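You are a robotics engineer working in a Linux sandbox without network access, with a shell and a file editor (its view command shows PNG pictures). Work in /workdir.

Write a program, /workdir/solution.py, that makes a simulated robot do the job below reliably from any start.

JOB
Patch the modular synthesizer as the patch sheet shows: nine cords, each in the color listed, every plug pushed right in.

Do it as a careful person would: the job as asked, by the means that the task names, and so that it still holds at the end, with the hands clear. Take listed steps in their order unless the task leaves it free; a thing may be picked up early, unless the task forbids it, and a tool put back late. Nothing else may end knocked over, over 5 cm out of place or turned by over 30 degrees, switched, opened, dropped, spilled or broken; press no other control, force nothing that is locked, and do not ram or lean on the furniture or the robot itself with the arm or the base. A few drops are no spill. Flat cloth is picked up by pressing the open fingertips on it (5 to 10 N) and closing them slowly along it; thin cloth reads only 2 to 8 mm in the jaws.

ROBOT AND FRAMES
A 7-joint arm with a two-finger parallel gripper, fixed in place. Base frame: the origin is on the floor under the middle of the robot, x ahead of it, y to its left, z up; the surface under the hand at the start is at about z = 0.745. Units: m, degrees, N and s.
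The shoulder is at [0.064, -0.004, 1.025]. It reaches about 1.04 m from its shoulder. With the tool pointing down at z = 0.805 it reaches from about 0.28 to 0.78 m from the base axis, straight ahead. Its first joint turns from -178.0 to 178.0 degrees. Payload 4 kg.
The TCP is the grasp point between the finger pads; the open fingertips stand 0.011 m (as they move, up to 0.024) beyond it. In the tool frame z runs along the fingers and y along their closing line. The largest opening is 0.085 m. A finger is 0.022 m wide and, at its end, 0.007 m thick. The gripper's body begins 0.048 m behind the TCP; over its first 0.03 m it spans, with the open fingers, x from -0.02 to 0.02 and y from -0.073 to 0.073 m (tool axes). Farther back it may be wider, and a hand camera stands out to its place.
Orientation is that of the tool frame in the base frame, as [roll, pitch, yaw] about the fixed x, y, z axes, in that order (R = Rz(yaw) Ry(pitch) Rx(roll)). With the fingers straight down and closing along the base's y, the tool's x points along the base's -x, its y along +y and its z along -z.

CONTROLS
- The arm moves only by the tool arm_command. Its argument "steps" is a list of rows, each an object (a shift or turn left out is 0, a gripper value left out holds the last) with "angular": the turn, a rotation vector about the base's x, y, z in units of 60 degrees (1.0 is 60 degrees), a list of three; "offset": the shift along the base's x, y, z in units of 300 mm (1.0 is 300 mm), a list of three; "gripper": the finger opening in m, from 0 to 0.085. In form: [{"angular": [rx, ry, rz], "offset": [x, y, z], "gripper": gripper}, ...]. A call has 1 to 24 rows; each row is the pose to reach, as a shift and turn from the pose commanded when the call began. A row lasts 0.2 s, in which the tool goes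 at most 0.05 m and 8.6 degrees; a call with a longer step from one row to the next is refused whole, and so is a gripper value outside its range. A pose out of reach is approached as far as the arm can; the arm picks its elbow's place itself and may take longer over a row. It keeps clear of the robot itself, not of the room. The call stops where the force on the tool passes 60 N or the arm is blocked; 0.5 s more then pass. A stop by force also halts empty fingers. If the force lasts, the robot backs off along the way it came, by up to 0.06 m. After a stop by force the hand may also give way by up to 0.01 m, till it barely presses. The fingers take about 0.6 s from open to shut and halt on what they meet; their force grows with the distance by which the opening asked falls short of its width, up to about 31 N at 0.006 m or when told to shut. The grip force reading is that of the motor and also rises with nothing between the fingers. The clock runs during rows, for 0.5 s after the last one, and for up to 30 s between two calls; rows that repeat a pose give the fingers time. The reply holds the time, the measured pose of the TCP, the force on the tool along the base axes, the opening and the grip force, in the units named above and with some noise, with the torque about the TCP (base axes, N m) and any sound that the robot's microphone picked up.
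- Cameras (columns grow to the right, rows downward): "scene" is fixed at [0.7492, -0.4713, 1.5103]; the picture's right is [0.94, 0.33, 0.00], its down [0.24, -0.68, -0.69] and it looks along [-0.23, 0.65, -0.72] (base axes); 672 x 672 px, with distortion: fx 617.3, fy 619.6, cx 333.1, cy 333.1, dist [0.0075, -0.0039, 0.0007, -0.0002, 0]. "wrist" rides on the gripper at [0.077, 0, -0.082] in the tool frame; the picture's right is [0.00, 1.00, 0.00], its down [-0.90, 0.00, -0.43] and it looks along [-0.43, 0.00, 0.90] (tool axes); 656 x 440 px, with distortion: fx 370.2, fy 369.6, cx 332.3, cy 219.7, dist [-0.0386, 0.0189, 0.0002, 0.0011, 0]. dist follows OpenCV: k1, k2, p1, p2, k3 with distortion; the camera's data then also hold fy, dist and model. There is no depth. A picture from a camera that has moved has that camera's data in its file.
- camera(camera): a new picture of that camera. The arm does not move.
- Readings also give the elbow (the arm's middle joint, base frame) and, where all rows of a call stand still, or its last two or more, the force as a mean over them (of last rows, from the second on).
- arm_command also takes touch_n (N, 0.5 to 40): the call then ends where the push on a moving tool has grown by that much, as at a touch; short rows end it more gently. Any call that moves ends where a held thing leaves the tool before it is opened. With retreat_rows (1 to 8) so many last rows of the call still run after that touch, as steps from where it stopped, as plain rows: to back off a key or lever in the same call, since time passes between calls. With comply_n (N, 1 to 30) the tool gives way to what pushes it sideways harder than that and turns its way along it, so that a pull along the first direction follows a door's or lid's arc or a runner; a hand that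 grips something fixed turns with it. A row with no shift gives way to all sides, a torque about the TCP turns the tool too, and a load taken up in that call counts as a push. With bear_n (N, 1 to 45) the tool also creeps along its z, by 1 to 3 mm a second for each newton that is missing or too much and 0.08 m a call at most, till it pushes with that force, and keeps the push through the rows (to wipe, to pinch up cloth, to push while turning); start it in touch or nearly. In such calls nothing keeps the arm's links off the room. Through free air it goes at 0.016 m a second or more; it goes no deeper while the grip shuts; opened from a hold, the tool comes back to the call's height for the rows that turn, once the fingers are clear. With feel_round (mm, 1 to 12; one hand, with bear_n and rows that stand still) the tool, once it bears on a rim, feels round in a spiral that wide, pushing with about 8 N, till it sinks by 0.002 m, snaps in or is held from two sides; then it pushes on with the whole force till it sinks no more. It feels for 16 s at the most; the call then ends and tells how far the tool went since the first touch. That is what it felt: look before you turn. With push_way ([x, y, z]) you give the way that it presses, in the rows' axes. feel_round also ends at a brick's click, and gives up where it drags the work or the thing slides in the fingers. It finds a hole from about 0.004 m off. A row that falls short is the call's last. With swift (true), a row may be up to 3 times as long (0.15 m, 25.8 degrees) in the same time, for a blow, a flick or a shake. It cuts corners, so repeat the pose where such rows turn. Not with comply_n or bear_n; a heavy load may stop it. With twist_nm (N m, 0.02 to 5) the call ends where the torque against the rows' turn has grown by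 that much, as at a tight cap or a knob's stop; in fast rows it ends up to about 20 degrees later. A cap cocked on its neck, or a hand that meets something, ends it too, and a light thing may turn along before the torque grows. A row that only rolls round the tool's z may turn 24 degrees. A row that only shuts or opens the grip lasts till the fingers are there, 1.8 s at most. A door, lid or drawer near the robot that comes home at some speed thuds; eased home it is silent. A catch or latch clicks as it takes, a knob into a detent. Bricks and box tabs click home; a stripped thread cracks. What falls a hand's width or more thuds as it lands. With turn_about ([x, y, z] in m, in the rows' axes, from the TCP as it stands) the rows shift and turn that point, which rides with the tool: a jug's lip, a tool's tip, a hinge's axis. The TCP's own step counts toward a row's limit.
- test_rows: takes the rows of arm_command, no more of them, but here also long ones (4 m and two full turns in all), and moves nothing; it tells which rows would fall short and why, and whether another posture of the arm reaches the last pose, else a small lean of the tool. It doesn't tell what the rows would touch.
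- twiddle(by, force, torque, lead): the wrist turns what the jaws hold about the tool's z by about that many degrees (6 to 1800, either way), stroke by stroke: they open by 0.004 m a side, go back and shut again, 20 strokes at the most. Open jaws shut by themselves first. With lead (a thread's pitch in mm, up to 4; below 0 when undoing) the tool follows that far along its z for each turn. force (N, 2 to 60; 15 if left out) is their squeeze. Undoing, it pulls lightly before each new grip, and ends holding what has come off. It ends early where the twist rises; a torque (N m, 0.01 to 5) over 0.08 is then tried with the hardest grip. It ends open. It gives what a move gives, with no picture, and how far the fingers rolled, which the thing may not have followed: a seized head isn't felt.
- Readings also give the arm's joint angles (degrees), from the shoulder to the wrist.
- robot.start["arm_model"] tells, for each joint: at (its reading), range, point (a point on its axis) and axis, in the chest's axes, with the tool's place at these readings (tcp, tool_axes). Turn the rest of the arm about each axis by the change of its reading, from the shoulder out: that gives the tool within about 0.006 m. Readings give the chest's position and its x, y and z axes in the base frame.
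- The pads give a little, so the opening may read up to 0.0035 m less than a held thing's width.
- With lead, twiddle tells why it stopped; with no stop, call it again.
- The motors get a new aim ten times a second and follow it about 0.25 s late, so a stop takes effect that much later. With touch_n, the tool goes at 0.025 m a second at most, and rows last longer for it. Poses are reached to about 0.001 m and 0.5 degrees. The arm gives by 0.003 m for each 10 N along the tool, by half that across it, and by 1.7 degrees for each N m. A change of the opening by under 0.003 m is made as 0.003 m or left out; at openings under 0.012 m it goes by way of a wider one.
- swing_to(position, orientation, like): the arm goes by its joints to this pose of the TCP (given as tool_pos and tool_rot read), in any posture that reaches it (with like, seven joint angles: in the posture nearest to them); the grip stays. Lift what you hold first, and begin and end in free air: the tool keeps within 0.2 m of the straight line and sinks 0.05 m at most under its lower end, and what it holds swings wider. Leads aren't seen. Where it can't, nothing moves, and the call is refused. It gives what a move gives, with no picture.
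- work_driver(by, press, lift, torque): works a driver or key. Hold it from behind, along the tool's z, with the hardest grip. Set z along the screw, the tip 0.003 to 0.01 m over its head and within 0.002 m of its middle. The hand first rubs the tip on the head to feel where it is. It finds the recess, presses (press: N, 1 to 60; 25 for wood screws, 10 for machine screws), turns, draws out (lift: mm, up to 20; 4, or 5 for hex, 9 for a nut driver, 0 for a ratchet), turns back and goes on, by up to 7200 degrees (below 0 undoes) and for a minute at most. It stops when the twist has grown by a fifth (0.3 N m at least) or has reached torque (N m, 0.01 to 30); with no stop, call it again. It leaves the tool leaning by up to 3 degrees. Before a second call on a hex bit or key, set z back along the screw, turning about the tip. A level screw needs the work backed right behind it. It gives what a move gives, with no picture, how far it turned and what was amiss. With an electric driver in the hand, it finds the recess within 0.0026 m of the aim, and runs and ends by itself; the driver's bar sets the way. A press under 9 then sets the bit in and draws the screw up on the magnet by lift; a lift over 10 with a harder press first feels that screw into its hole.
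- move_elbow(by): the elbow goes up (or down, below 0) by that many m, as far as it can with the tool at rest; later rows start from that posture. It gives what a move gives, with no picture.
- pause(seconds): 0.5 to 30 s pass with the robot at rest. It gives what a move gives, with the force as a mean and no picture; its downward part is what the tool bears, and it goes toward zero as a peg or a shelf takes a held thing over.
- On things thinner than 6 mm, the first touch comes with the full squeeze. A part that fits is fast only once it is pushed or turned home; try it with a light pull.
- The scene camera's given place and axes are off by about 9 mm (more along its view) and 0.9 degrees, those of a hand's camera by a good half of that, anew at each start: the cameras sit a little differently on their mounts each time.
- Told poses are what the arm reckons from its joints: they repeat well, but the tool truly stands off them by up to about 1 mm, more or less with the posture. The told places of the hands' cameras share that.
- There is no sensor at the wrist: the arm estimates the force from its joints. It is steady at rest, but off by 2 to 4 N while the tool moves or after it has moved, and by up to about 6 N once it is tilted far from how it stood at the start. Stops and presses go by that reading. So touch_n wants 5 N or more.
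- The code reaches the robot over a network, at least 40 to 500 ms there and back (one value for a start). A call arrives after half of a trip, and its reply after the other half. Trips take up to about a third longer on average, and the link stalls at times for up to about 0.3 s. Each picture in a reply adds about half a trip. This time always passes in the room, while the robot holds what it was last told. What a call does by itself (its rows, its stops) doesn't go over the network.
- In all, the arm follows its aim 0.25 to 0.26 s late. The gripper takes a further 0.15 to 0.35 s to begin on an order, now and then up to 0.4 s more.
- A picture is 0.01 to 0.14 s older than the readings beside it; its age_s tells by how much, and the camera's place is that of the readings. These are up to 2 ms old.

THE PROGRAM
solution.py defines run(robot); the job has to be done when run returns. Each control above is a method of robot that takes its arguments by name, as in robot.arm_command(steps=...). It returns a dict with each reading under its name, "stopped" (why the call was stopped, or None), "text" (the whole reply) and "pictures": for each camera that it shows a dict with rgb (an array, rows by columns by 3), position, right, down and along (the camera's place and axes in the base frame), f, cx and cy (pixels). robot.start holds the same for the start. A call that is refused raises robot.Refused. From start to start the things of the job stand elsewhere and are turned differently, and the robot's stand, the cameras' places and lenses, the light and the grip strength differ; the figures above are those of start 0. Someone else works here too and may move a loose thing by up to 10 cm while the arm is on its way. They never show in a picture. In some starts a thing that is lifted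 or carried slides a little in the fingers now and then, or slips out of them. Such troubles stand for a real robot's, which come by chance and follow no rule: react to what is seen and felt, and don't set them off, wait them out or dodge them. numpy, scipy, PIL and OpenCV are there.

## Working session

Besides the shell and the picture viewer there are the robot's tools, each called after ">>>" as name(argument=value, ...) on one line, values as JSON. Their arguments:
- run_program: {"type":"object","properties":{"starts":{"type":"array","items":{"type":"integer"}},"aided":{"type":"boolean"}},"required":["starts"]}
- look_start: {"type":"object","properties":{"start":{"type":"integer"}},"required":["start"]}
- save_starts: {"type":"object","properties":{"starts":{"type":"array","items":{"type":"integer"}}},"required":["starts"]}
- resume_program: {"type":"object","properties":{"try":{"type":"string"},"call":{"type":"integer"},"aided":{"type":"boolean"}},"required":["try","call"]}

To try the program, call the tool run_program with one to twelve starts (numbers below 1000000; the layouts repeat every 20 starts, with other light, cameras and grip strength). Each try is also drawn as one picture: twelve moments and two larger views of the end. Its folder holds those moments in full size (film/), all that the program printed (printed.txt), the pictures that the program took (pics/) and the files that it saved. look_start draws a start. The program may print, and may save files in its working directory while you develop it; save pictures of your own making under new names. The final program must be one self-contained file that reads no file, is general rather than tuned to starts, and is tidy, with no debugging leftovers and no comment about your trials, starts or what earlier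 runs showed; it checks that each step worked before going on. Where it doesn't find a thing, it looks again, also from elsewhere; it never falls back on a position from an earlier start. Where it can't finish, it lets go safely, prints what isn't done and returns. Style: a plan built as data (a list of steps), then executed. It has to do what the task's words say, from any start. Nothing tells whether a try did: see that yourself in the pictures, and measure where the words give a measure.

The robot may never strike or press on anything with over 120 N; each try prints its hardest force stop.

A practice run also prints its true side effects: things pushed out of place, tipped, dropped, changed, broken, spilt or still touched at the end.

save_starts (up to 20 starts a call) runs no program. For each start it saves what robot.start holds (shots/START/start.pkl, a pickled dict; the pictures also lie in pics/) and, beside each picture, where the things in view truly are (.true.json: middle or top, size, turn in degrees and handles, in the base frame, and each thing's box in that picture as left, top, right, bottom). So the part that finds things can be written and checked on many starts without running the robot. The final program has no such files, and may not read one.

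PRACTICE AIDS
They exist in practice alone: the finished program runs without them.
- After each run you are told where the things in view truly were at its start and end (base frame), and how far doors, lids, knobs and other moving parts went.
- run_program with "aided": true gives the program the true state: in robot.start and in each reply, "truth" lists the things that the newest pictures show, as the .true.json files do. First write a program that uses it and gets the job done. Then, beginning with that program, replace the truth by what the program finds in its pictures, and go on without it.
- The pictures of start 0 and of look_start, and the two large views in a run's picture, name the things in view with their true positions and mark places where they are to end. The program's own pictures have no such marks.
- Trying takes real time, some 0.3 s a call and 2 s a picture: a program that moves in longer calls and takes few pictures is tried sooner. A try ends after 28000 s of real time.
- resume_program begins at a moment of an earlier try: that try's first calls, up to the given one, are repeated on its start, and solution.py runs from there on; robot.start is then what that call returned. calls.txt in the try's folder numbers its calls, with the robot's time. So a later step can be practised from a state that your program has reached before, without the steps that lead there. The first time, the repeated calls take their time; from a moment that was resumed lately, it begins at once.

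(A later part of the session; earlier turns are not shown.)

```bash
cd /workdir; cat src/f_pilot.py src/e_room.py
```

```text
# ---------------------------------------------------------------- getting about

class Pilot:
    """Takes the hand through the room, clear of everything and within the arm's reach."""

    def __init__(self, arm, room):
        self.arm, self.room, self.kinematics = arm, room, arm.kinematics

    def raised(self, tool, height):
        return shifted(tool, UP * max(0.0, self.room.table + height - apply(tool, PINCH)[2]))

    def outward(self, point):
        return level(point - self.kinematics.shoulder)

    def routes(self, start, goal):
        """Ways to a pose that pass over all that is in between, the lowest first."""
        heights = [(0, 0), (0.12, 0), (0, 0.12), (0.12, 0.12), (0.2, 0), (0, 0.2), (0.2, 0.12), (0.2, 0.2), (0.27, 0.2), (0.27, 0.27)]
        for long_way in (False, True):
            found = 0
            for first, last in heights:
                a, b = self.raised(start, first), self.raised(goal, last)
                across = [a, *turning(a, b, long_way)]
                if found < 2 and self.room.hand_clearance([a, *path_through(across, 0.03, 15)], arches=True).min() > 0.008:
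                    found += 1
                    yield path_through([start, *across, goal])

    def rows_to(self, goal, untwisted=True):
        """Rows to a pose that the joints allow, or None; if `untwisted`, the arm has to arrive in a plain posture."""
        for rows in self.routes(self.arm.aim, goal):
            (joints,), (margin,), (elbow,), (strain,) = self.kinematics.track(self.arm.joints, [rows])
            plain = np.all(np.abs(joints[[2, 4]]) < np.radians([55, 105])) and self.kinematics.margin(joints) > 5 and strain < 60
            if margin > min(2.5, self.kinematics.margin(self.arm.joints) - 1) and elbow > self.room.table + 0.25 and (plain or not untwisted):
                return np.concatenate([rows, rows[-1:]])
        return None

    def swing_toward(self, goal):
        """Go by the joints, in short swings, to a plain posture a little above the goal; tells whether that worked."""
        kinematics, start = self.kinematics, self.arm.joints
        (posture,), _ = kinematics.postures([goal])
        least, best = np.inf, None
        for first, last in sorted(itertools.product((0, 12, 24, 38), (8, 18, 32)), key=sum):
            if first + last >= least:
                break
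            corners = [start, kinematics.lifted(start, first), kinematics.lifted(posture, last)]
            tools = kinematics.poses(joint_path(corners, 6))
            away = norm(tools[:, :3, 3] - tools[0, :3, 3])
            detour = away + norm(tools[:, :3, 3] - tools[-1, :3, 3]) - away[-1]
            if detour.max() < 0.6 and np.all(self.room.hand_clearance(tools) > np.clip(away / 4, 0.002, 0.025)):
                cost = first + last + 1500 * np.maximum(0.012 - self.room.hand_clearance(tools[1:], arches=True), 0).sum()
                if cost < least:
                    least, best = cost, joint_path(corners, [40] * 6 + [360])[1:]
        log("  swings", least, None if best is None else len(best))  #DBG
        return best is not None and all(self.arm.swing(tool, joints) for tool, joints in zip(kinematics.poses(best), best))

    def swing_high(self):
        """Rise, and let the robot find its own way to a high posture from which any other is easy to reach."""
        self.arm.move(self.raised(self.arm.aim, 0.24))
        toward = self.room.panel[:3, 3]
        for wrist, elbow in ((40, 115), (15, 130), (70, 95)) if self.arm.pose[2, 3] > self.room.table + 0.17 else ():
            joints = np.append(np.arctan2(toward[1], toward[0]), np.radians([-5, 0, elbow, 0, wrist, 0]))
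            if self.arm.swing(self.kinematics.poses(joints[None])[0], joints):
                return

    def travel(self, goal):
        """Take the empty hand to a pose, straightening out a twisted arm on the way; tells whether it got there."""
        if abs(self.arm.gap - OPENING) > 0.003:
            self.arm.grip(OPENING)
        for attempt in range(4):
            rows = self.rows_to(goal, untwisted=attempt == 0)
            if rows is not None and self.arm.follow(rows):
                return True
            if attempt == 2 or (attempt < 2 and not self.swing_toward(goal)):
                self.swing_high()
        return False

    def approach(self, goal):
        if not self.travel(goal):
            raise Trouble("the arm finds no way to its goal")

    def look_at(self, target, distance, heading=None, lean=0, aside=0.0, suits=lambda tool: True):
        """A view of a place from about this distance, or None; the camera leans along the heading and stands `aside` to its right."""
        outward = self.outward(target)
        heading = self.room.back if heading is None else heading
        choices = []
        for more, farther, turn in itertools.product((0, 12, -12, 24, -24, 36, 48), (1, 1.2, 1.45), (0, -25, 25, -50, 50)):
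            sight = about(np.cross(outward, UP), more) @ leaning(about(UP, turn) @ heading, lean)
            tool = viewpoint(target, distance * farther, sight, about(UP, turn) @ heading)
            choices.append((abs(more) / 12 + 6 * farther + abs(turn) / 25, shifted(tool, np.cross(heading, UP) * aside * farther)))
        tools = [tool for _, tool in sorted(choices, key=lambda choice: choice[0])]
        free = (tool for tool, margin in zip(tools, self.kinematics.postures(tools)[1])
                if margin > 10 and suits(tool) and self.room.hand_clearance([tool], arches=True)[0] > 0.012)
        free = list(itertools.islice(free, 4))
        if free and self.travel(next((tool for tool in free if self.rows_to(tool) is not None), free[0])):
            return self.arm.look()
        return None

    def best_path(self, choices, tether=None):
        """Of (cost, legs) choices for the loaded hand, the legs that suit the arm best, or None; a leg is a list of poses."""
        if not choices:
            return None
        paths = [path_through([self.arm.aim] + [tool for leg in legs for tool in leg]) for _, legs in choices]
        _, margins, elbows, strains = self.kinematics.track(self.arm.joints, paths)
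        costs = np.array([cost for cost, _ in choices]) + np.maximum(14 - margins, 0) / 3 + np.maximum(strains - 25, 0) / 15
        log("  paths", len(paths), "ok", int((margins > 1.5).sum()), "best margin", margins.max())  #DBG
        for k in np.argsort(costs):
            if margins[k] < 1.5 or elbows[k] < self.room.table + 0.2 or (tether is not None and not tether(paths[k])):
                continue
            if self.room.hand_clearance(paths[k], touching=True).min() > 0.0015 and self.arm.reaches(paths[k]):
                log("  path", k, costs[k], margins[k], strains[k])  #DBG
                return choices[k][1]
        return None


# ---------------------------------------------------------------- grasps

@dataclass
class Grasp:
    """A way to take a plug. The hand comes from `out`, and its fingers make the angle `slant` with the plug."""
    out: np.ndarray
    slant: float
    camera: int     # 1 with the camera on the cord's side, -1 on the pin's
    slide: float    # along the plug, from the usual place
    cost: float = 0.0

    @property
    def fits_jack(self):
        """Whether the hand stays clear of the panel when the plug goes in."""
        return self.camera > 0 and self.slant < 80 and self.slide <= 0

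    def depth(self, plug, ground):
        """How far past the plug's axis the fingertips can reach."""
        corners = apply(self.tool(plug, 0.0), block((-0.011, 0.011), (-0.015, 0.015), (FINGER_END,)))
        return min(0.0065, (corners[:, 2].min() - ground - 0.0002) / max(self.out[2], 0.05))

    def tool(self, plug, depth):
        out = unit(self.out - (self.out @ plug.axis) * plug.axis)
        sine, cosine = np.sin(np.radians(self.slant)), np.cos(np.radians(self.slant))
        turn = axes(plug.axis * cosine - out * sine, self.camera * (-plug.axis * sine - out * cosine))
        lead = np.sign(round(cosine, 3))
        along = -0.003 - 0.022 * sine if self.camera > 0 and self.slant < 80 else -BARREL / 2 - 0.004 * lead
        return pose(plug.at(along + self.slide) - out * depth, turn, np.array([self.camera * lead * FINGER_HALF_WIDTH, 0, FINGER_END]))

    def pose_for(self, plug, room):
        return self.tool(plug, self.depth(plug, room.ground(plug.middle)))


def possible_grasps(plug, room):
    """Grasps that reach well round the plug, with the ones that lead straight to a jack cheapest."""
    top = axes(plug.axis, UP - 0.3 * room.back * (abs(plug.axis[2]) > 0.8))[:, 0]
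    ways = [(68, 1, 0, 0), (76, 1, 0, 0.4), (60, 1, 0, 0.5)]
    ways += [(slant, camera, slide, 8 + abs(slant - 90) / 20 + abs(slide) * 100) for slide in (0, 0.006, -0.006)
             for slant, camera in ((90, 1), (90, -1), (70, -1), (55, -1), (110, 1), (110, -1), (120, 1), (135, 1))]
    grasps = [Grasp(about(plug.axis, roll) @ top, slant, camera, slide, cost + abs(roll) / 50)
              for roll in (0, 20, -20, 45, -45, 70, -70, 95, -95, 125, -125) for slant, camera, slide, cost in ways if roll == 0 or slide == 0]
    return [grasp for grasp in grasps if grasp.out[2] > -0.2 and grasp.depth(plug, room.ground(plug.middle)) > 0.003]


def lead_grasps():
    """Grasps of a lead that lies on the table, with the hand leaning either way along it."""
    return [Grasp(UP, slant, camera, 0, abs(slant - 90) / 20)
            for slant, camera in ((90, 1), (90, -1), (72, -1), (108, 1), (58, -1), (122, 1))]


def holding(held, axis, toward):
    """The tool's rotation that points a held plug along `axis`, with the fingers reaching for it along `toward`."""
    return axes(axis, toward) @ axes(held.axis, UP).T


def placing(held, tip, axis, toward):
    return pose(tip, holding(held, axis, toward), held.at(PIN))


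def spread(views, plug):
    """The widest angle, round a plug's axis, between views that show it."""
    sights = [np.cross(view.place - plug.middle, plug.axis) for view in views if shows_plug(view, plug)]
    return max((angle_between(a, b) for a in sights for b in sights), default=0.0)


def settle(views, plug, room):
    """Fit a plug to views from different sides, and let it rest on the ground where it seems to."""
    others = plugs_in_space(views, plug.colour, lambda points: norm(points - plug.middle) < 0.02)
    free = min([fit_plug(views, plug), *others], key=lambda fit: fit.misfit + 0.002 * norm(fit.middle - plug.middle))
    ground = room.ground(free.middle)
    supports = [(0.0125, ground + 0.00175), *lying_on(ground)]
    gaps = [free.at(along)[2] - height for along, height in supports]
    log("  free fit", [v.n for v in views if shows_plug(v, free)], "gaps", (np.array(gaps) * 1e3).round(1), "tilt %.1f misfit %.2f spread %.0f" % (np.degrees(np.arcsin(free.axis[2])), free.misfit * 1e3, spread(views, free)))  #DBG
    if min(gaps) > 0.003:
        return free
    flat = abs(free.axis[2]) < np.sin(np.radians(3.5))
    return fit_plug(views, free, supports[1:] if flat else [supports[np.argmin(gaps)]])


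# ---------------------------------------------------------------- following cords

FLAT_BENDS = np.radians(block([-34, -24, -16, -9, -4, 0, 4, 9, 16, 24, 34], [0], [0])[:, :2])
FREE_BENDS = np.radians(block([-30, -16, -6, 0, 6, 16, 30], [-30, -16, -6, 0, 6, 16, 30], [0])[:, :2])


def trace(plug, toll, choices, others=()):
    """Follow a plug's cord in steps of 5 mm, each with one of the choices of a sideways and an upward bend.

    The path that pays the least toll and bends least wins. Gives the plug among `others` at which it ends,
    or None, and the path as far as it is sure.
    """
    x, y, z = -plug.axis
    paths, headings = plug.at(-BARREL - RELIEF)[None, None], np.array([[np.arctan2(y, x), np.arcsin(z) * choices[:, 1].any()]])
    bends, costs, best = np.zeros((1, 2)), np.zeros(1), (np.inf, None, None)
    for count in range(1, 61):
        parent, bend = np.repeat(np.arange(len(costs)), len(choices)), np.tile(choices, (len(costs), 1))
        climb = headings[parent, 1] + bend[:, 1]
        bearing = headings[parent, 0] + bend[:, 0] / np.maximum(np.abs(np.cos(climb)), 0.4)
        way = np.column_stack([np.cos(bearing) * np.cos(climb), np.sin(bearing) * np.cos(climb), np.sin(climb)])
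        place = paths[parent, -1] + 0.005 * way
        cost = costs[parent] + toll(place) + toll(place - 0.0025 * way) + 3 * norm(bend) ** 2 + 5 * norm(bend - bends[parent]) ** 2
        order = np.argsort(cost)
        keys = np.round(np.column_stack([place / 0.002, way / 0.25]))[order] @ [1e12, 1e9, 1e6, 1e4, 1e2, 1]
        keep = order[np.sort(np.unique(keys, return_index=True)[1])[:160]]
        paths = np.concatenate([paths[parent[keep]], place[keep, None]], 1)
        headings, bends, costs = np.column_stack([bearing, climb])[keep], bend[keep], cost[keep]
        for other in others if count * 0.005 > CORD_LENGTH - 0.03 else ():
            total = costs + 2000 * norm(paths[:, -1] - other.at(-BARREL - RELIEF)) + 20 * (1 - way[keep] @ other.axis)
            if total.min() < min(best[0], costs.min() + 25, 85):
                best = (total.min(), other, paths[total.argmin()])
    if best[1] is None:
        return None, paths[0][:max(2, np.argmax(np.append(np.cumsum(toll(paths[0]) > 1.5) > 2, True)) - 2)]
    return best[1:]


def leads_onto_panel(views, plug, room):
    """Whether a plug's cord is seen to climb onto the synthesizer."""
    def sights(points):
        return map(np.array, zip(*(colour_depth(view, plug.colour, points) for view in views)))

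    def toll(points):
        depths, shown = sights(points)
        return np.where(shown, np.clip(1.3 - 1000 * depths, 0, 4), 1.0).mean(0) + 4 * (points[:, 2] < room.table - 0.002)

    _, path = trace(plug, toll, FREE_BENDS)
    depths, shown = sights(path)
    sure = np.all((depths > 0) | ~shown, 0) & (shown.sum(0) >= 2)
    local = room.local(path)
    over = np.all((local > CASE_LOW * [1, 1, 0]) & (local < CASE_HIGH + UP), 1)
    leads_onto_panel.info = (int(np.sum(sure & over)), int(np.argmax(sure & over)), round(float(sure[:np.argmax(sure & over) + 1].mean()), 1), path)  #DBG
    return np.sum(sure & over) >= 3


# ---------------------------------------------------------------- the room

class Room:
    """The synthesizer with its plugs, and all else that the hand has to keep clear of."""

    def __init__(self, panel):
        self.panel = panel
        self.plugged = {}

    @property
    def table(self):
        return self.panel[2, 3] - CASE_HEIGHT

    @property
    def right(self):
        return self.panel[:3, 0]

    @property
    def back(self):
        return self.panel[:3, 1]

    def jack(self, name):
        return apply(self.panel, JACKS[name])

    def spot(self, x, y, height=0.0):
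        """The point at this height over the table."""
        return apply(self.panel, np.array([x, y, height - CASE_HEIGHT]))

    def local(self, points):
        return apply(inverse(self.panel), points)

    def obstacles(self, arches):
        """Rounded boxes in the panel frame: case, patch sheet, walls, knobs, plugs, and the space of their cords."""
        boxes = [(CASE_LOW, CASE_HIGH, 0), ([-0.27, 0.09, -1], [0.27, 1, 0.05], 0), ([-0.27, 0.125, -1], [0.27, 1, 0.27], 0),
                 ([-2, -1, -1], [-0.66, 1, 2], 0), ([-2, 0.28, -1], [2, 1, 2], 0)]
        boxes += [([x, KNOB_ROW, 0], [x, KNOB_ROW, 0.01], 0.009) for x in MODULE_X]
        boxes += [(JACKS[name], JACKS[name] + UP * 0.04, BARREL_RADIUS) for name in self.plugged]
        if arches:
            boxes += [(JACKS[name], JACKS[name] + UP * 0.075, 0.045) for name in self.plugged]
        return [np.array(column, np.float32) for column in zip(*boxes)]

    def clearance(self, points, arches=False):
        """Distance of points from the obstacles, up to 0.03 m."""
        local = self.local(points).astype(np.float32)
        flat = local.reshape(-1, 3)
        least = np.full(len(flat), 0.03, np.float32)
        for low, high, radius in zip(*self.obstacles(arches)):
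            near = np.flatnonzero((flat[:, 1] > low[1] - radius - 0.03) & (flat[:, 2] < high[2] + radius + 0.03))
            outside = np.maximum(np.maximum(low - flat[near], flat[near] - high), 0)
            least[near] = np.minimum(least[near], norm(outside) - radius)
        return least.reshape(local.shape[:-1])

    def in_sight(self, eye, point):
        """Whether nothing of the synthesizer stands before a point."""
        return self.clearance(point + np.outer(np.linspace(0, 0.12, 25), unit(eye - point))).min() > 0.002

    def ground(self, point):
        """The height of what lies under a point: the panel or the table."""
        local = self.local(point)[:2]
        return self.panel[2, 3] if np.all((local > CASE_LOW[:2]) & (local < CASE_HIGH[:2])) else self.table

    def hand_clearance(self, poses, arches=False, touching=False):
        """For each pose, how near the hand comes to anything; with `touching`, the fingertips may reach the ground."""
        poses = np.asarray(poses)
        points = HAND @ poses[:, :3, :3].transpose(0, 2, 1) + poses[:, None, :3, 3]
        points[:, HAND[:, 2] > 0.008, 2] += 0.009 * touching
        return np.minimum(self.clearance(points, arches), points[..., 2] - self.table).min(1)


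@dataclass
class Cord:
    """A loose cord on the table, as seen from one of its plugs."""
    plug: Plug
    other: Plug = None
    path: np.ndarray = None
    covered: int = 0


class TableMap:
    """What lies on the table, in cells of a millimetre."""

    def __init__(self, room, views, low=(-0.64, -0.38), high=(0.64, 0.2), without=None):
        self.room, self.frame, self.low = room, room.panel, np.array(low)
        xs, ys = (np.arange(a, b, 0.001) for a, b in zip(low, high))
        grid = np.stack([*np.meshgrid(xs, ys), np.full((len(ys), len(xs)), 0.003 - CASE_HEIGHT)], -1)
        free = (np.abs(grid[..., 0]) > CASE_HIGH[0] + 0.06 * (grid[..., 1] > CASE_HIGH[1])) | (grid[..., 1] < CASE_LOW[1])
        points, nearest = apply(self.frame, grid), np.full(free.shape, 9.0)
        self.depth = {colour: np.full(free.shape, -0.6, np.float32) for colour in COLOURS}
        for view in views:
            distance = norm(points - view.place)
            rows, columns = np.nonzero(free & (distance < np.minimum(nearest, 0.6)))
            pixels = view.project(points[rows, columns])
            shown = view.shows(pixels, 4) & (sample(cv2.dilate(view.hand, disc(4)), pixels) < 0.5)
            if without is not None:
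                spine = view.project(without.at(np.linspace(-0.05, 0, 26)))
                shown &= norm(pixels[:, None] - spine).min(1) * view.pixel_size(without.middle) > 0.006
            cells = rows[shown], columns[shown]
            nearest[cells] = distance[cells]
            for colour in COLOURS:
                self.depth[colour][cells] = sample(view.field(colour), pixels[shown]) * view.pixel_size(points[cells]) * 1000
        self.seen = nearest < 9
        self.taken = (np.max(list(self.depth.values()), 0) > 0).astype(np.uint8)
        self.taken = cv2.morphologyEx(self.taken, cv2.MORPH_OPEN, np.ones((2, 2), np.uint8))

    def cells(self, points):
        return (apply(inverse(self.frame), points)[..., :2] - self.low) * 1000

    def draw(self, image, points, value, width):
        cv2.polylines(image, [np.round(self.cells(points) * 4).astype(np.int32)], False, value, width, shift=2)

    def heights(self, plugs):
        """How high the loose things stand in each cell."""
        heights = 0.005 * self.taken.astype(np.float32)
        for plug in plugs:
            self.draw(heights, plug.at(np.array([0, PIN - 0.001])), 0.007, 3)
            self.draw(heights, plug.at(np.array([-0.028, -0.003])), 0.0095, 8)
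        return heights

    def in_the_way(self, heights, plug, grasps):
        """For each grasp of the plug, how many points of the fingers would meet other loose things."""
        heights = heights.copy()
        self.draw(heights, plug.at(np.array([-0.036, PIN - 0.003])), 0, 12)
        points = FINGERTIPS @ grasps[:, :3, :3].transpose(0, 2, 1) + grasps[:, None, :3, 3]
        tops = sample(heights, self.cells(points))
        return np.sum((tops > 0.002) & (points[..., 2] < self.room.table + tops), 1)

    def room_left(self, cord):
        """For each cell, how far it is from all loose things but this cord."""
        taken = self.taken.copy()
        if cord is not None:
            self.draw(taken, cord.path, 0, 12)
            for plug in (cord.plug, cord.other or cord.plug):
                self.draw(taken, plug.at(np.array([-0.034, 0])), 0, 14)
        return cv2.distanceTransform(1 - taken, cv2.DIST_L2, 3) / 1000

    def crowding(self, room_left, spot, direction):
        """From 0 to 1, how much a plug that is laid at this spot would have around it."""
        bed = spot + np.outer(np.linspace(-0.04, 0.03, 8), direction)
        return np.mean(np.maximum(1 - sample(room_left, self.cells(bed)) / 0.03, 0))

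    def leads(self, colour, spacing=0.012):
        """Straight pieces of the leads of a colour, each as the plug that would lie there."""
        depth = self.depth[colour]
        cells = np.column_stack(np.nonzero((depth > 0.5) & (depth > cv2.dilate(depth, disc(1)) - 0.3))[::-1])
        pieces = []
        for cell in cells:
            near = cells[norm(cells - cell) < 11]
            _, sizes, (way, _) = np.linalg.svd(np.vstack([near, cell]) - near.mean(0), full_matrices=False)
            middle = apply(self.frame, np.append(self.low + cell / 1000, CORD_RADIUS - CASE_HEIGHT))
            straight = sizes[1] < 0.18 * sizes[0] and np.ptp(near @ way) > 18 and depth[near[:, 1], near[:, 0]].max() < 3
            if straight and all(norm(piece.middle - middle) > spacing for piece in pieces):
                axis = self.frame[:3, :2] @ way
                pieces.append(Plug(colour, middle + axis * BARREL / 2, axis))
        return pieces

    def follow(self, plug, others):
        """The cord of a plug, traced to one of the other plugs; cords of other colours may cross it."""
        own = self.depth[plug.colour]
        crossing = np.max([self.depth[colour] for colour in COLOURS if colour != plug.colour], 0)
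        tolls = np.minimum(np.clip(1.3 - own, 0, 4), np.where(crossing > -1.5, 1.0, 4)).astype(np.float32)
        other, path = trace(plug, lambda points: sample(tolls, self.cells(points)), FLAT_BENDS, others)
        path[:, 2] = self.room.table + CORD_RADIUS
        if other is None:
            path = path[:max(2, np.argmin(np.append(sample(self.seen.astype(np.float32), self.cells(path)) > 0.5, False)))]
        fine = self.cells(np.concatenate([path[:-1] + k * np.diff(path, axis=0) for k in (0, 0.25, 0.5, 0.75)]))
        return Cord(plug, other, path, int(np.sum((sample(crossing, fine) > -0.3) & (sample(own, fine) < 0))))

    def cords(self, plugs):
        """The cord of each plug; one that is lost on the way may still be traced from its other end."""
        cords = [self.follow(plug, [other for other in plugs if other.colour == plug.colour and other is not plug]) for plug in plugs]
        backward = {id(cord.other): Cord(cord.other, cord.plug, cord.path[::-1], cord.covered) for cord in cords if cord.other}
        return [cord if cord.other else backward.get(id(cord.plug), cord) for cord in cords]


def plugs_on_table(room, views, colours=COLOURS):
    """All plugs that lie flat on the table in these views."""
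    return distinct([plug for view in views for colour in colours for plug in lying_plugs(view, colour, room.table)
                     if room.in_sight(view.place, plug.middle)])
```

```bash
cd /workdir; ls runs/017_start24 runs/017_start24/film; grep -c . runs/017_start24/log.txt; for s in 24 20 27 32 22 25; do echo == $s; grep -E "^TROUBLE|^CHECK|NO SNAP" runs/017_start$s/log.txt | cut -c1-120 | sort | uniq -c | sort -rn | grep -v CHECK; done; cat dev/L.py | head -80; cat dev/rep.sh dev/ctx.sh
```

```text
runs/017_start24:
calls.txt
d
film
film.png
log.txt
pics
printed.txt
solution.py

runs/017_start24/film:
00_0s.png
01_88s.png
02_214s.png
03_423s.png
04_546s.png
05_730s.png
06_971s.png
07_1072s.png
08_1207s.png
09_1327s.png
10_1429s.png
11_1574s.png
1943
== 24
      2 TROUBLE the free end had to be laid out anew 
      2 TROUBLE a cord had to be laid clear first 
      1 TROUBLE the fingers did not get hold 
      1 RESULT STEPS: GATE NO SNAP (0, 0) load 17.8 surface None
== 20
      3 TROUBLE the cord had to be laid anew 
      2 TROUBLE the free end had to be laid out anew 
      1 TROUBLE the plug slipped from the fingers 
      1 TROUBLE a cord had to be laid clear first 
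== 27
      6 TROUBLE the fingers did not get hold 
      6 TROUBLE the cord had to be laid anew 
      1 TROUBLE the plug slipped from the fingers 
      1 TROUBLE the panel is not where it was 
      1 TROUBLE the free end had to be laid out anew 
      1 TROUBLE a cord had to be laid clear first 
      1 RESULT TONE: RAMP NO SNAP (0, 0) load 20.2 surface None
      1 RESULT STEPS: GATE NO SNAP (0, 0) load 20.3 surface None
      1 RESULT LEVEL: OUT NO SNAP (0, 0) load 11.3 surface None
      1 RESULT LEVEL: IN NO SNAP (0, 0) load 22.1 surface None
== 32
      3 RESULT2 LEVEL: OUT NO SNAP load 0.0 0.0 0.0
      1 TROUBLE the plug does not stand in the jack 
      1 TROUBLE the free end had to be laid out anew 
      1 TROUBLE a cord had to be laid clear first 
      1 RESULT LEVEL: OUT NO SNAP (0, 0) load 20.7 surface None
== 22
      3 TROUBLE a cord had to be laid clear first 
      1 RESULT MAIN: IN NO SNAP (0, 0) load 21.5 surface None
      1 RESULT LEVEL: OUT NO SNAP (0, 0) load 21.2 surface None
== 25
      2 TROUBLE the plug slipped from the fingers 
      2 TROUBLE the free end had to be laid out anew 
      1 TROUBLE the arm could not carry the plug all the way 
      1 TROUBLE a cord had to be laid clear first 
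      1 RESULT TONE: RAMP NO SNAP (0, 0) load 21.9 surface None
      1 RESULT SHAPE: GATE NO SNAP (3.6, 0) load 21.9 surface -0.0053
      1 RESULT LEVEL: IN NO SNAP (0, 0) load 21.1 surface None
      1 RESULT FILTER: OUT NO SNAP (1.8, 0) load 21.0 surface 0.0016
      1 RESULT CLOCK: BEAT NO SNAP (0, 0) load 20.3 surface None
import sys,glob,pickle,json,os,time
import numpy as np, cv2
src=''.join(open(f).read() for f in sorted(glob.glob('/workdir/src/*.py')))
exec(compile(src,'all','exec'),globals())
np.set_printoptions(precision=4,suppress=True,linewidth=200)
def log(*a): print(*[np.round(x, 4) if isinstance(x, (np.ndarray, float)) else x for x in a])
def rundir(r,s=None): return glob.glob(f'/workdir/runs/{int(r):03d}_start{"*" if s is None else s}')[0]
def load(d,n,corr=None):
    m=pickle.load(open(f'{d}/d/{n:04d}.pkl','rb')); pic=dict(m['pic']); pic['rgb']=cv2.imread(f'{d}/d/{n:04d}.png')[:,:,::-1].copy()
    v=View(pic,m['gap']); v.meta=m; v.n=n
    v.tm=m['mount'] if 'mount' in m else inverse(m['tool'])@v.told
    return v.mount_on_hand(v.tm,m['corr'] if corr is None else corr)
def views(d,corr=None): return [load(d,int(os.path.basename(f)[:4]),corr) for f in sorted(glob.glob(f'{d}/d/*.pkl'))]
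def tile(ims,cols,sc=1,out='/workdir/v/a.png'):
    ims=[cv2.resize(im,None,fx=sc,fy=sc,interpolation=cv2.INTER_AREA if sc<1 else cv2.INTER_CUBIC) if sc!=1 else im for im in ims]
    H=max(i.shape[0] for i in ims); W=max(i.shape[1] for i in ims)
    ims=[cv2.copyMakeBorder(i,0,H-i.shape[0],0,W-i.shape[1],0) for i in ims]
    while len(ims)%cols: ims.append(ims[0]*0)
    cv2.imwrite(out,np.vstack([np.hstack(ims[i:i+cols]) for i in range(0,len(ims),cols)]))
def bgr(v,g=0.8): return (255*(v.rgb[:,:,::-1]/255.)**g).astype('uint8').copy()
def ip(p,k=1): return tuple(int(round(float(x))) for x in np.clip((np.asarray(p)+0.5)*k-0.5,-5000,5000))
def draw_plug(im,v,p,k=1,col=(0,255,0),txt=True):
    a,b=v.project(p.at(np.array([-BARREL,PIN])))
    for q in v.project(outline(p.front,p.axis,v.place)): cv2.circle(im,ip(q,k),1 if k>1 else 0,col,-1)
    cv2.line(im,ip(a,k),ip(b,k),col,1); cv2.circle(im,ip(b,k),2,col,-1)
    if txt: cv2.putText(im,'%.2f'%(p.misfit*1e3),ip(b+[3,0],k),0,.35,(255,255,255),1)
def truth(s):
    out=[]
    for f in glob.glob(f'/workdir/shots/{s%20}/pics/*.true.json'):
        out+=json.load(open(f))["things"]
    return out
def zoom(v,centre,half,k,plugs=(),colour=None,g=0.8):
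    x,y=np.round(v.project(centre)).astype(int); hx,hy=half if isinstance(half,tuple) else (half,half); x=int(np.clip(x,hx,v.rgb.shape[1]-hx)); y=int(np.clip(y,hy,v.rgb.shape[0]-hy))
    im=cv2.resize(bgr(v,g)[y-hy:y+hy,x-hx:x+hx],None,fx=k,fy=k,interpolation=cv2.INTER_CUBIC); o=np.array([x-hx,y-hy])
    if colour:
        f=cv2.resize(v.field(colour)[y-hy:y+hy,x-hx:x+hx],None,fx=k,fy=k,interpolation=cv2.INTER_LINEAR)
        cs,_=cv2.findContours((f>0).astype('uint8'),cv2.RETR_LIST,cv2.CHAIN_APPROX_NONE); cv2.drawContours(im,cs,-1,(255,255,0),1)
    for p in plugs:
        for q in v.project(outline(p.front,p.axis,v.place)): cv2.circle(im,ip(q-o,k),2,(0,255,0),-1)
        cv2.circle(im,ip(v.project(p.at(PIN))-o,k),3,(0,255,255),1)
    cv2.putText(im,str(getattr(v,'n','')),(3,14),0,.5,(255,255,255),1)
    zoom.o=o
    return im
def show_map(M,cords=(),crop=None):
    im=np.where(M.seen[...,None],90,30)*np.ones(3); im=im.astype('uint8')
    for c,col in zip(COLOURS,((0,220,220),(255,120,30),(40,40,255))): im[M.depth[c]>0]=col
    for k in cords:
        M.draw(im,k.path,(255,255,255) if k.other is not None else (255,0,255),1); M.draw(im,k.plug.at(np.array([-BARREL,PIN])),(0,255,0),1)
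    im=im[::-1].copy()
    for k in cords:
        x,y=M.cells(k.plug.at(PIN)); cv2.putText(im,'%d'%k.covered,(int(x),im.shape[0]-int(y)),0,.4,(255,255,255),1)
    return im

import re
class FakeArm:
    def __init__(s,start): s.kinematics=Kinematics(pickle.load(open(f'/workdir/shots/{start%20}/start.pkl','rb')))
def state(run,start,n):
    """Patcher as it was after call n (joints, pose, plugged, held)"""
    d=rundir(run,start); text=open(d+'/log.txt').read(); i=re.search(rf'^    #{n} ',text,re.M).end(); j=text.index('\n',i); before=text[:j]
    nums=lambda s: np.array([float(x) for x in s.split()])
    p=Patcher.__new__(Patcher); p.arm=FakeArm(start); p.failed=[]; p.loose=[]; p.dropped=None
    p.room=Room(panel_pose(nums(re.findall(r'calibrated \[([^\]]*)\]',before)[-1])))
    col={j:c for c,*js in PATCH_SHEET for j in js}
    for k,jack in re.findall(r'^(RESULT|UNPLUG) (\w+: \w+)',before,re.M):
        if k=='RESULT': p.room.plugged[jack]=col[jack]
        else: p.room.plugged.pop(jack,None)
    p.arm.joints=np.radians(nums(re.findall(r'F \[[^\]]*\] [\d.]+ \[([^\]]*)\]',before)[-1]))
    pl,tu,_,_=p.arm.kinematics.forward(p.arm.joints[None]); p.arm.aim=p.arm.pose=pose(pl[0],tu[0])
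    h=re.findall(r'held \[([^\]]*)\] \[([^\]]*)\]',before)
    if h: p.held=Plug('red',nums(h[-1][0])*[1,0,1],unit(nums(h[-1][1])*[1,0,1]))
    p.pilot=Pilot(p.arm,p.room); p.d=d
    return p
class SimArm(FakeArm):
    gap=0.016
    def set(s,q): s.joints=q; s.aim=s.pose=s.kinematics.poses(q[None])[0]
    def follow(s,rows,grip=None,**k):
        (q,),(m,),_,_=s.kinematics.track(s.joints,[rows]); s.hist.append('r%d'%len(rows) if m>-1 else 'FAIL')
        if m>-1: s.set(q); s.aim=s.pose=rows[-1]
        return m>-1
    def move(s,*poses,**k): return s.follow(path_through([s.aim,*poses]))
#!/bin/bash
# rep.sh run [pattern]
for d in /workdir/runs/$(printf %03d $1)_start*; do echo "== ${d##*_}"; grep -E "${2:-^(TROUBLE|RESULT|SEAT)}" $d/log.txt | tr -s ' ' | cut -c1-${W:-150}; tail -n 3 $d/printed.txt | grep -v "^done" | cut -c1-200; done
#!/bin/bash
# ctx.sh run start "trouble text" [nth] : the log of that attempt without the motion lines
f=/workdir/runs/$(printf %03d $1)_start$2/log.txt
awk -v pat="$3" -v nth="${4:-1}" '/^STEP/{buf=""} {buf=buf $0 "\n"} /^TROUBLE/ && $0 ~ pat {n++; if(n==nth){printf "%s", buf; exit}}' $f | tr -s ' ' | grep -vE "${SKIP:-^ (#|push|panel moved)}" | cut -c1-${W:-220}
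```

```bash
cd /workdir; cat src/b_view.py src/c_plugs.py
```

```text
# ---------------------------------------------------------------- pictures

def sample(image, pixels):
    """Bilinear values of an image at pixel places of any shape."""
    flat = np.asarray(pixels, np.float32).reshape(-1, 2)
    padded = np.zeros((len(flat) // 256 * 256 + 256, 2), np.float32)
    padded[:len(flat)] = flat
    values = cv2.remap(image, padded.reshape(-1, 256, 2), None, cv2.INTER_LINEAR, borderMode=cv2.BORDER_REPLICATE)
    return values.reshape(-1)[:len(flat)].reshape(np.shape(pixels)[:-1])


def disc(radius):
    return cv2.getStructuringElement(cv2.MORPH_ELLIPSE, (2 * radius + 1, 2 * radius + 1))


class View:
    """A picture with its camera."""

    def __init__(self, picture, gap=None):
        self.rgb = picture["rgb"]
        self.focal = np.array([picture["f"], picture.get("fy", picture["f"])], float)
        self.centre = np.array([picture["cx"], picture["cy"]], float)
        self.distortion = np.array(picture.get("dist", np.zeros(5)), float)
        turn = Rotation.from_matrix(np.column_stack([picture[k] for k in ("right", "down", "along")])).as_matrix()
        self.told = self.camera = pose(np.array(picture["position"], float), turn)
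        self.grey = cv2.cvtColor(self.rgb, cv2.COLOR_RGB2GRAY).astype(np.float32)
        self.gap, self.tool = gap, None
        self.hand = np.zeros(self.grey.shape, np.float32)
        self._masks, self._fields = None, {}

    def mount_on_hand(self, told_mount, correction):
        """Place a hand camera's view by the camera's true seat, and mark what the fingers hide."""
        self.camera = self.told @ small_pose(correction)
        self.tool = self.told @ inverse(told_mount)
        self.hand = np.zeros(self.grey.shape, np.float32)
        for part in hand_parts(self.gap, spare=0)[:9]:
            hull = cv2.convexHull(self.project(apply(self.tool, part)).astype(np.float32))
            cv2.fillConvexPoly(self.hand, np.round(hull).astype(np.int32), 1.0)
        return self

    @property
    def place(self):
        return self.camera[:3, 3]

    def project(self, points, camera=None):
        camera = self.camera if camera is None else camera
        local = (points - camera[:3, 3]) @ camera[:3, :3]
        depth = np.maximum(local[..., 2], 1e-4)
        x, y = np.clip(local[..., 0] / depth, -4, 4), np.clip(local[..., 1] / depth, -4, 4)
        k1, k2, p1, p2, k3 = self.distortion
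        r = np.minimum(x * x + y * y, 2.0)
        radial = 1 + r * (k1 + r * (k2 + r * k3))
        bent = np.stack([x * radial + 2 * p1 * x * y + p2 * (r + 2 * x * x),
                         y * radial + p1 * (r + 2 * y * y) + 2 * p2 * x * y], -1)
        return bent * self.focal + self.centre

    def rays(self, pixels):
        """Directions through pixels, scaled to unit depth."""
        matrix = np.array([[self.focal[0], 0, self.centre[0]], [0, self.focal[1], self.centre[1]], [0, 0, 1]])
        flat = cv2.undistortPoints(np.asarray(pixels, float).reshape(-1, 1, 2), matrix, self.distortion)[:, 0]
        return np.column_stack([flat, np.ones(len(flat))]) @ self.camera[:3, :3].T

    def pixel_size(self, points):
        """Metres per pixel at these points."""
        return np.maximum((points - self.place) @ self.camera[:3, 2], 1e-4) / self.focal[0]

    def shows(self, pixels, margin=2):
        """Which pixel places lie in the picture and are not behind the hand."""
        height, width = self.grey.shape
        inside = np.all((pixels >= margin) & (pixels <= np.array([width, height]) - 1 - margin), -1)
        return inside & (sample(self.hand, pixels) < 0.5)

    @property
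    def masks(self):
        if self._masks is None:
            self._masks = colour_masks(self.rgb)
        return self._masks

    @property
    def cords(self):
        return self.masks["yellow"] | self.masks["blue"] | self.masks["red"]

    def field(self, colour):
        """Signed distance in pixels to the outline of a colour, positive inside; other cords may cross it."""
        if colour not in self._fields:
            mask = self.masks[colour]
            mask = mask | (cv2.morphologyEx(mask, cv2.MORPH_CLOSE, disc(7)) & cv2.dilate(self.cords & ~mask, disc(1)))
            inner = cv2.distanceTransform(mask, cv2.DIST_L2, cv2.DIST_MASK_PRECISE)
            outer = cv2.distanceTransform(1 - mask, cv2.DIST_L2, cv2.DIST_MASK_PRECISE)
            signed = np.where(mask > 0, inner - 0.5, 0.5 - np.minimum(outer, 200)).astype(np.float32)
            self._fields[colour] = cv2.GaussianBlur(signed, (0, 0), 0.6)
        return self._fields[colour]


def colour_masks(rgb):
    """Where a picture shows the yellow, blue and red of the cords."""
    hue, saturation, value = cv2.split(cv2.cvtColor(cv2.GaussianBlur(rgb.astype(np.float32), (0, 0), 0.6), cv2.COLOR_RGB2HSV))
    chroma = saturation * value
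    masks = {
        "yellow": (hue > 36) & (hue < 70) & (saturation > 0.55) & (chroma > 22),
        "blue": (hue > 205) & (hue < 240) & (saturation > 0.42) & (chroma > 22),
        "red": ((hue < 13) | (hue > 345)) & (saturation > 0.55) & (chroma > 25),
    }
    return {name: cv2.morphologyEx(mask.astype(np.uint8), cv2.MORPH_CLOSE, disc(1)) for name, mask in masks.items()}


# ---------------------------------------------------------------- finding the panel

def panel_edges():
    """Points on the printed edges of the panel, their normals from dark to light, and which are straight."""
    points, normals = [], []
    half = MODULE_WIDTH / 2 - 0.0003
    for x in MODULE_X[::2]:
        for side in (-1, 1):
            for y in np.linspace(PANEL_FRONT + 0.004, PANEL_BACK - 0.004, 25):
                points.append([x + side * half, y, 0])
                normals.append(-side * X)
        for y, normal in ((PANEL_FRONT, Y), (PANEL_BACK, -Y)):
            for shift in np.linspace(-0.016, 0.016, 9):
                points.append([x + shift, y, 0])
                normals.append(normal)
    straight = len(points)
    for jack in JACKS.values():
        light = np.floor(jack[0] / MODULE_WIDTH) % 2 == 0
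        for angle in np.linspace(0, 2 * np.pi, 16, endpoint=False):
            out = np.array([np.cos(angle), np.sin(angle), 0])
            points.append(jack * [1, 1, 0] + RING_RADIUS * out)
            normals.append(out if light else -out)
    return np.array(points), np.array(normals), np.arange(len(points)) < straight


EDGE_POINTS, EDGE_NORMALS, EDGE_STRAIGHT = panel_edges()


def panel_pose(four):
    return pose(four[:3], rotation(UP * four[3]))


def panel_numbers(panel):
    return np.append(panel[:3, 3], np.arctan2(panel[1, 0], panel[0, 0]))


def guess_panels(view, height):
    """Likely poses of the panel, from its stripes in a picture laid flat at the panel's height."""
    cell, reach, half = 0.005, 220, 46
    xs = np.arange(-reach, reach + 1) * cell
    grid = np.stack([*np.meshgrid(xs, xs), np.full((len(xs), len(xs)), height)], -1)
    pixels = view.project(grid)
    flat = cv2.GaussianBlur(np.log(sample(view.grey, pixels) + 15), (0, 0), 1)
    flat = np.tanh((flat - cv2.GaussianBlur(flat, (0, 0), 8)) / 0.25) * view.shows(pixels)
    local = grid[reach - half:reach + half + 1, reach - half:reach + half + 1]
    places = grid[half:-half, half:-half]
    found = []
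    for yaw in np.radians(np.arange(-180, 180, 2.0)):
        turn = rotation(UP * yaw)
        x, y = local @ turn[:, 0], local @ turn[:, 1]
        inside = (np.abs(x) < 4 * MODULE_WIDTH) & (y > PANEL_FRONT) & (y < PANEL_BACK)
        stripes = np.where(np.floor(x / MODULE_WIDTH) % 2 == 0, 1, -1) * inside / inside.sum()
        match = cv2.matchTemplate(flat.astype(np.float32), stripes.astype(np.float32), cv2.TM_CCORR)
        match[places @ turn[:, 1] < 0.15] = -1
        best = np.unravel_index(match.argmax(), match.shape)
        found.append((match[best], np.append(places[best], yaw)))
    guesses = []
    for score, four in sorted(found, key=lambda item: -item[0]):
        if score > 0.2 and all(norm(four[:2] - other[:2]) > 0.04 for other in guesses):
            guesses.append(four)
    return [panel_pose(four) for four in guesses[:3]]


@dataclass
class Edges:
    """Points in space that were matched to edges in a picture."""
    points: np.ndarray
    pixels: np.ndarray
    normals: np.ndarray
    sought: int

    def misfit(self, view, frame, camera):
        return np.sum((view.project(apply(frame, self.points), camera) - self.pixels) * self.normals, 1)


def match_edges(view, frame, points, tangents, normals, reach, on_hand=False):
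    """Find edges that go from dark to light along their normals, within `reach` of where they are expected."""
    offsets = np.linspace(-reach, reach, 25)
    pixels = view.project(apply(frame, points[:, None] + offsets[:, None] * normals[:, None]))
    free = (on_hand | view.shows(pixels).all(1)) & (sample(view.cords.astype(np.float32), pixels).max(1) < 0.3)
    profile = sample(view.grey, pixels) + 10
    slope = np.gradient(cv2.GaussianBlur(profile, (5, 1), 1), axis=1)
    peak = np.clip(slope.argmax(1), 2, len(offsets) - 3)
    rows = np.arange(len(points))
    before, at, after = (slope[rows, peak + k] for k in (-1, 0, 1))
    fine = np.clip(0.5 * (after - before) / np.maximum(2 * at - before - after, 1e-6), -1, 1)
    rise = profile[rows, np.minimum(peak + 5, 24)] / profile[rows, np.maximum(peak - 5, 0)]
    good = free & (rise > 1.25) & (at >= slope.max(1))
    found = pixels[rows, peak] + fine[:, None] * (pixels[rows, peak + 1] - pixels[rows, peak - 1]) / 2
    across = unit((view.project(apply(frame, points + 1e-3 * tangents)) - pixels[:, 12])[:, ::-1] * [1, -1])
    return Edges(points[good], found[good], across[good], free.sum())


def match_panel(view, panel, reach):
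    use = EDGE_STRAIGHT | (reach < 0.0035)
    return match_edges(view, panel, EDGE_POINTS[use], np.cross(UP, EDGE_NORMALS[use]), EDGE_NORMALS[use], reach)


def fit_panel(views, panel, reaches):
    """Fit the panel's pose to views; also gives the share of its visible edges that agree."""
    first = numbers = panel_numbers(panel)

    def misfit(x):
        return np.concatenate([edges.misfit(view, panel_pose(x), view.camera) for view, edges in zip(views, matches)])

    for reach in reaches:
        matches = [match_panel(view, panel_pose(numbers), reach) for view in views]
        if sum(len(edges.points) for edges in matches) < 30:
            return panel, 0.0
        numbers = robust_fit(lambda x: np.append(misfit(x), np.tile((x - first) * [2, 2, 40, 0.5], 8)),
                             numbers, 1e-5, max(0.4, reach * 300) * np.array([4, 2, 1, 1]))
    return panel_pose(numbers), np.sum(np.abs(misfit(numbers)) < 0.9) / sum(edges.sought for edges in matches)


def find_panel(view, guesses=None):
    """The best fit of the panel to one view, and its share of agreeing edges; the stripes repeat, so neighbours are tried."""
    guesses = guess_panels(view, TABLE_Z + CASE_HEIGHT) if guesses is None else guesses
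    fits = [fit_panel([view], shifted(guess, guess[:3, 0] * 2 * MODULE_WIDTH * k), (0.012, 0.006, 0.003))
            for guess in guesses for k in (0, -1, 1)]
    return max(fits, key=lambda fit: fit[1], default=(None, 0.0))


# ---------------------------------------------------------------- the hand camera's seat

def finger_edges(gap):
    """Points on the outline of the fingertips as the hand camera sees it, their tangents and outward normals."""
    near, far, inner, end = 0.0087, -0.0108, gap / 2 + 0.0001, finger_end(gap)
    edges = []
    for side in (1, -1):
        edges += [([near, side * (inner + k), end], Y, unit(X + UP)) for k in np.linspace(0.0015, 0.0055, 6)]
        edges += [([near, side * (inner + 0.0071), end - k], UP, side * Y) for k in np.linspace(0.001, 0.004, 3)]
        edges += [([k, side * inner, end], X, -side * Y) for k in np.linspace(-0.009, 0.007, 6)]
        edges += [([far, side * inner, end - k], UP, -side * Y) for k in np.linspace(0.002, 0.012, 4)]
    return [np.array(column, float) for column in zip(*edges)]


def search_seat(views, told_mount, correction):
    """The shift of the hand camera with which the fingers best cover their place in the pictures."""
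    shifts = block(np.linspace(-0.016, 0.016, 27), np.linspace(-0.016, 0.016, 27), correction[2] + np.linspace(-0.008, 0.008, 9))
    seat = told_mount @ small_pose(np.append(np.zeros(3), correction[3:]))
    scores = 0.0
    for view in views:
        points, _, normals = finger_edges(view.gap)
        light = np.log(cv2.GaussianBlur(view.grey, (0, 0), 1.5) + 10)
        places = points - (shifts @ told_mount[:3, :3].T)[:, None]
        outside, inside = (sample(light, view.project(places + k * normals, seat)) for k in (0.001, -0.001))
        scores = scores + np.clip(outside - inside, -0.3, 0.5).sum(1)
    return shifts[scores.argmax()]


def calibrate(views, panel, told_mount):
    """The panel's pose and the hand camera's correction, from the panel's print and the fingers' outline."""
    first = numbers = np.append(panel_numbers(panel), np.zeros(6))
    first[2] = TABLE_Z + CASE_HEIGHT

    def misfit(x):
        correction = small_pose(x[4:])
        parts = [0.5 * edges.misfit(view, panel_pose(x), view.told @ correction) for view, edges in zip(views, printed)]
        parts += [edges.misfit(view, np.eye(4), told_mount @ correction) for view, edges in zip(views, fingers)]
        return np.concatenate(parts + [np.tile((x - first) * ([1, 1, 100, 0.2] + [5] * 3 + [4] * 3), 8)])

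    for panel_reach, finger_reach in ((0.012, 0), (0.006, 0), (0.003, 0), (0.003, 0.002), (0.0015, 0.001)):
        for view in views:
            view.mount_on_hand(told_mount, numbers[4:])
        printed, fingers = [match_panel(view, panel_pose(numbers), panel_reach) for view in views], []
        if finger_reach > 0.001:
            numbers = np.concatenate([numbers[:4], search_seat(views[:3], told_mount, numbers[4:]), numbers[7:]])
        if finger_reach:
            fingers = [match_edges(view.mount_on_hand(told_mount, numbers[4:]), view.tool, *finger_edges(view.gap), finger_reach, True)
                       for view in views]
        numbers = robust_fit(misfit, numbers, 1e-5, max(0.4, panel_reach * 150) * np.array([16, 4, 2, 1, 1]))
    for view in views:
        view.mount_on_hand(told_mount, numbers[4:])
    agreeing = [np.mean(np.abs(edges.misfit(view, view.tool, view.camera)) < 1) * len(edges.points) / max(edges.sought, 1)
                for view, edges in zip(views, fingers) if len(edges.points)]
    return panel_pose(numbers), numbers[4:], np.median(agreeing or [0])


# ---------------------------------------------------------------- finding plugs

@dataclass
class Plug:
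    colour: str
    front: np.ndarray    # middle of the barrel's front face
    axis: np.ndarray     # from the cord to the pin
    misfit: float = 0.0  # of its outline in the pictures, in metres

    def at(self, along):
        return self.front + np.multiply.outer(along, self.axis)

    @property
    def middle(self):
        return self.at(-BARREL / 2)

    def moved(self, frame):
        return Plug(self.colour, apply(frame, self.front), frame[:3, :3] @ self.axis, self.misfit)


def outline_table():
    """Points of a plug's coloured outline: place along it, radius, angle from its side toward its front."""
    half = [(s, BARREL_RADIUS, 0) for s in np.linspace(-0.023, -0.002, 7)]
    half += [(-0.027, 0.0036, 0), (-0.03, 0.0032, 0), (-0.033, 0.0027, 0)]
    half += [(0, BARREL_RADIUS, angle) for angle in (20, 40, 55, 70, 84)]
    return np.array(half + [(s, radius, 180 - angle) for s, radius, angle in half])


OUTLINE = outline_table()


def outline(front, axis, eye):
    """Points in space on the outline of plugs as seen from `eye`; works on arrays of plugs."""
    sight = unit(eye - front + axis * BARREL / 2)
    side = unit(np.cross(axis, sight))
    forward = np.cross(side, axis) * np.where(np.sum(axis * sight, -1, keepdims=True) < 0, 1, -1)
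    along, radius, angle = (OUTLINE[:, k, None] for k in range(3))
    return (front[..., None, :] + along * axis[..., None, :]
            + radius * (np.cos(np.radians(angle)) * side[..., None, :] + np.sin(np.radians(angle)) * forward[..., None, :]))


def colour_depth(view, colour, points):
    """How far, in metres, points appear inside a colour, and which of them the view shows."""
    pixels = view.project(points)
    return sample(view.field(colour), pixels) * view.pixel_size(points), view.shows(pixels)


def plug_misfit(views, colour, front, axis):
    """Mean distance of plugs' outlines from the outline of their colour, over the views that show them."""
    total, count = 0.0, 0.0
    spine = front[..., None, :] + np.array([-0.004, -0.012, -0.021, -0.03, -0.039])[:, None] * axis[..., None, :]
    for view in views:
        depth, shown = colour_depth(view, colour, outline(front, axis, view.place))
        inner, _ = colour_depth(view, colour, spine)
        error = np.minimum(np.abs(depth), 0.002).mean(-1) + np.clip(0.0005 - inner, 0, 0.002).mean(-1)
        seen = shown.mean(-1) > 0.9
        total, count = total + error * seen, count + seen
    return np.where(count > 0, total / np.maximum(count, 1), 1.0), count


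def shows_plug(view, plug):
    return view.shows(view.project(outline(plug.front, plug.axis, view.place))).mean() > 0.9


def lying_on(ground):
    return [(0.0, ground + BARREL_RADIUS), (-BARREL, ground + BARREL_RADIUS)]


def fit_plug(views, plug, rests=()):
    """Fit a plug to the views that show it; `rests` are places along it whose heights are known."""
    views = [view for view in views if shows_plug(view, plug)]
    across = axes(plug.axis, np.roll(plug.axis, 1) * [1, -1, 1] + 1e-3)[:, :2]

    def unpack(x):
        axis = unit(plug.axis + across @ x[3:] / 20)
        return plug.middle + x[:3] / 1000 + axis * BARREL / 2, axis

    def misfit(x):
        front, axis = unpack(x)
        parts = [colour_depth(view, plug.colour, outline(front, axis, view.place))[0] * 1000 for view in views]
        parts += [np.full(12, (front[2] + along * axis[2] - height) * 1000) for along, height in rests]
        return np.concatenate(parts + [x * 0.03])

    x = robust_fit(misfit, np.zeros(5), 0.1, (0.8, 0.5, 0.3, 0.3, 0.3, 0.3))
    front, axis = unpack(x)
    return Plug(plug.colour, front, axis, float(plug_misfit(views, plug.colour, front, axis)[0]))


def sphere_directions(count):
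    k = np.arange(count) + 0.5
    z, angle = 1 - 2 * k / count, np.pi * (1 + 5 ** 0.5) * k
    return np.column_stack([np.sqrt(1 - z * z) * np.cos(angle), np.sqrt(1 - z * z) * np.sin(angle), z])


def ridge_pixels(view, colour):
    """Pixels along the middle of a colour's patches, and the half width there."""
    field = view.field(colour)
    rows, columns = np.nonzero((field > 1.0) & (field > cv2.dilate(field, disc(1)) - 0.3))
    return np.column_stack([columns, rows]).astype(float), field[rows, columns]


def best_plugs(views, colour, seeds, scores, directions, limit, rests=(), views_needed=1):
    """Plugs that fit at the seed points, the best first."""
    plugs = []
    shifts = np.linspace(-0.01, 0.01, 7)[:, None, None] + BARREL / 2
    for _ in range(16):
        if not len(seeds):
            break
        near = norm(seeds - seeds[scores.argmax()]) < 0.012
        weights = np.exp((scores[near] - scores.max()) / 0.0003)
        centre = weights @ seeds[near] / weights.sum()
        fronts = (centre + shifts * directions).reshape(-1, 3)
        tried = np.tile(directions, (len(shifts), 1))
        errors, count = plug_misfit(views, colour, fronts, tried)
        errors[count < views_needed] = 1
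        first = errors.argmin()
        second = np.where(tried @ tried[first] < 0.5, errors, 1).argmin()
        fits = [fit_plug(views, Plug(colour, fronts[k], tried[k]), rests) for k in (first, second) if errors[k] < 0.0016]
        plug = min(fits, key=lambda fit: fit.misfit, default=None)
        if plug is not None and plug.misfit < limit:
            plugs.append(plug)
            near |= norm(seeds[:, None] - plug.at(np.linspace(-0.03, 0, 7))).min(1) < 0.006
        seeds, scores = seeds[~near], scores[~near]
    return distinct(plugs)


def distinct(plugs):
    kept = []
    for plug in sorted(plugs, key=lambda plug: plug.misfit):
        spine = plug.at(np.linspace(-BARREL, 0, 6))
        if all(other.colour != plug.colour or norm(spine - other.middle).min() > 0.007 for other in kept):
            kept.append(plug)
    return kept


def lying_plugs(view, colour, table):
    """Plugs of a colour that lie on the table, from one view."""
    pixels, half_width = ridge_pixels(view, colour)
    if not len(pixels):
        return []
    rays = view.rays(pixels)
    height = table + BARREL_RADIUS
    points = view.place + rays * ((height - view.place[2]) / np.minimum(rays[:, 2], -0.05))[:, None]
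    radius = half_width * view.pixel_size(points)
    thick = (radius > 0.0031) & (radius < 0.007) & (rays[:, 2] < -0.3)
    angles = np.radians(np.arange(0, 360, 10))
    directions = np.column_stack([np.cos(angles), np.sin(angles), 0 * angles])
    return best_plugs([view], colour, points[thick], -np.abs(radius[thick] - 0.0045), directions, 0.0007, lying_on(table))


def plugs_in_space(views, colour, wanted):
    """Plugs of a colour in any attitude, from views taken from several places; `wanted` limits the search."""
    seeds = []
    for view in views:
        pixels, half_width = ridge_pixels(view, colour)
        if len(pixels):
            depths = np.outer(view.focal[0] * BARREL_RADIUS / half_width, np.linspace(0.72, 1.3, 40))
            points = (view.place + view.rays(pixels)[:, None] * depths[..., None]).reshape(-1, 3)
            seeds.append(points[wanted(points)])
    seeds = np.concatenate(seeds or [np.zeros((0, 3))])
    if not len(seeds):
        return []
    depths, shown = map(np.array, zip(*(colour_depth(view, colour, seeds) for view in views)))
    thick = shown & (depths > 0.003)
    good = (thick.sum(0) >= 2) & (thick.sum(0) >= shown.sum(0) - 1)
    scores = np.where(thick, np.minimum(depths, 0.0045) - 0.0025, 0).sum(0)
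    plugs = best_plugs(views, colour, seeds[good], scores[good], sphere_directions(220), 0.0008, views_needed=2)
    return [plug for plug in plugs if wanted(plug.middle[None])[0]]
```

```bash
cd /workdir; cat > dev/endv.py <<'E'
import sys,glob,cv2,numpy as np
run=int(sys.argv[1]); starts=sys.argv[2:]
ims=[]
for s in starts:
    d=f'/workdir/runs/{run:03d}_start{s}'
    fs=sorted(f for f in glob.glob(d+'/d/*.png') if not f.endswith('s.png'))[-3:]
    row=[cv2.imread(f) for f in fs]
    cv2.putText(row[0],s,(5,25),0,.8,(255,255,255),2)
    ims.append(np.hstack(row))
cv2.imwrite('/workdir/v/a.png',np.vstack(ims))
E
python dev/endv.py 17 24 20 32; python -c "
import cv2; im=cv2.imread('/workdir/runs/017_start24/film.png'); print(im.shape)"
```

```text
(1000, 1280, 3)
```

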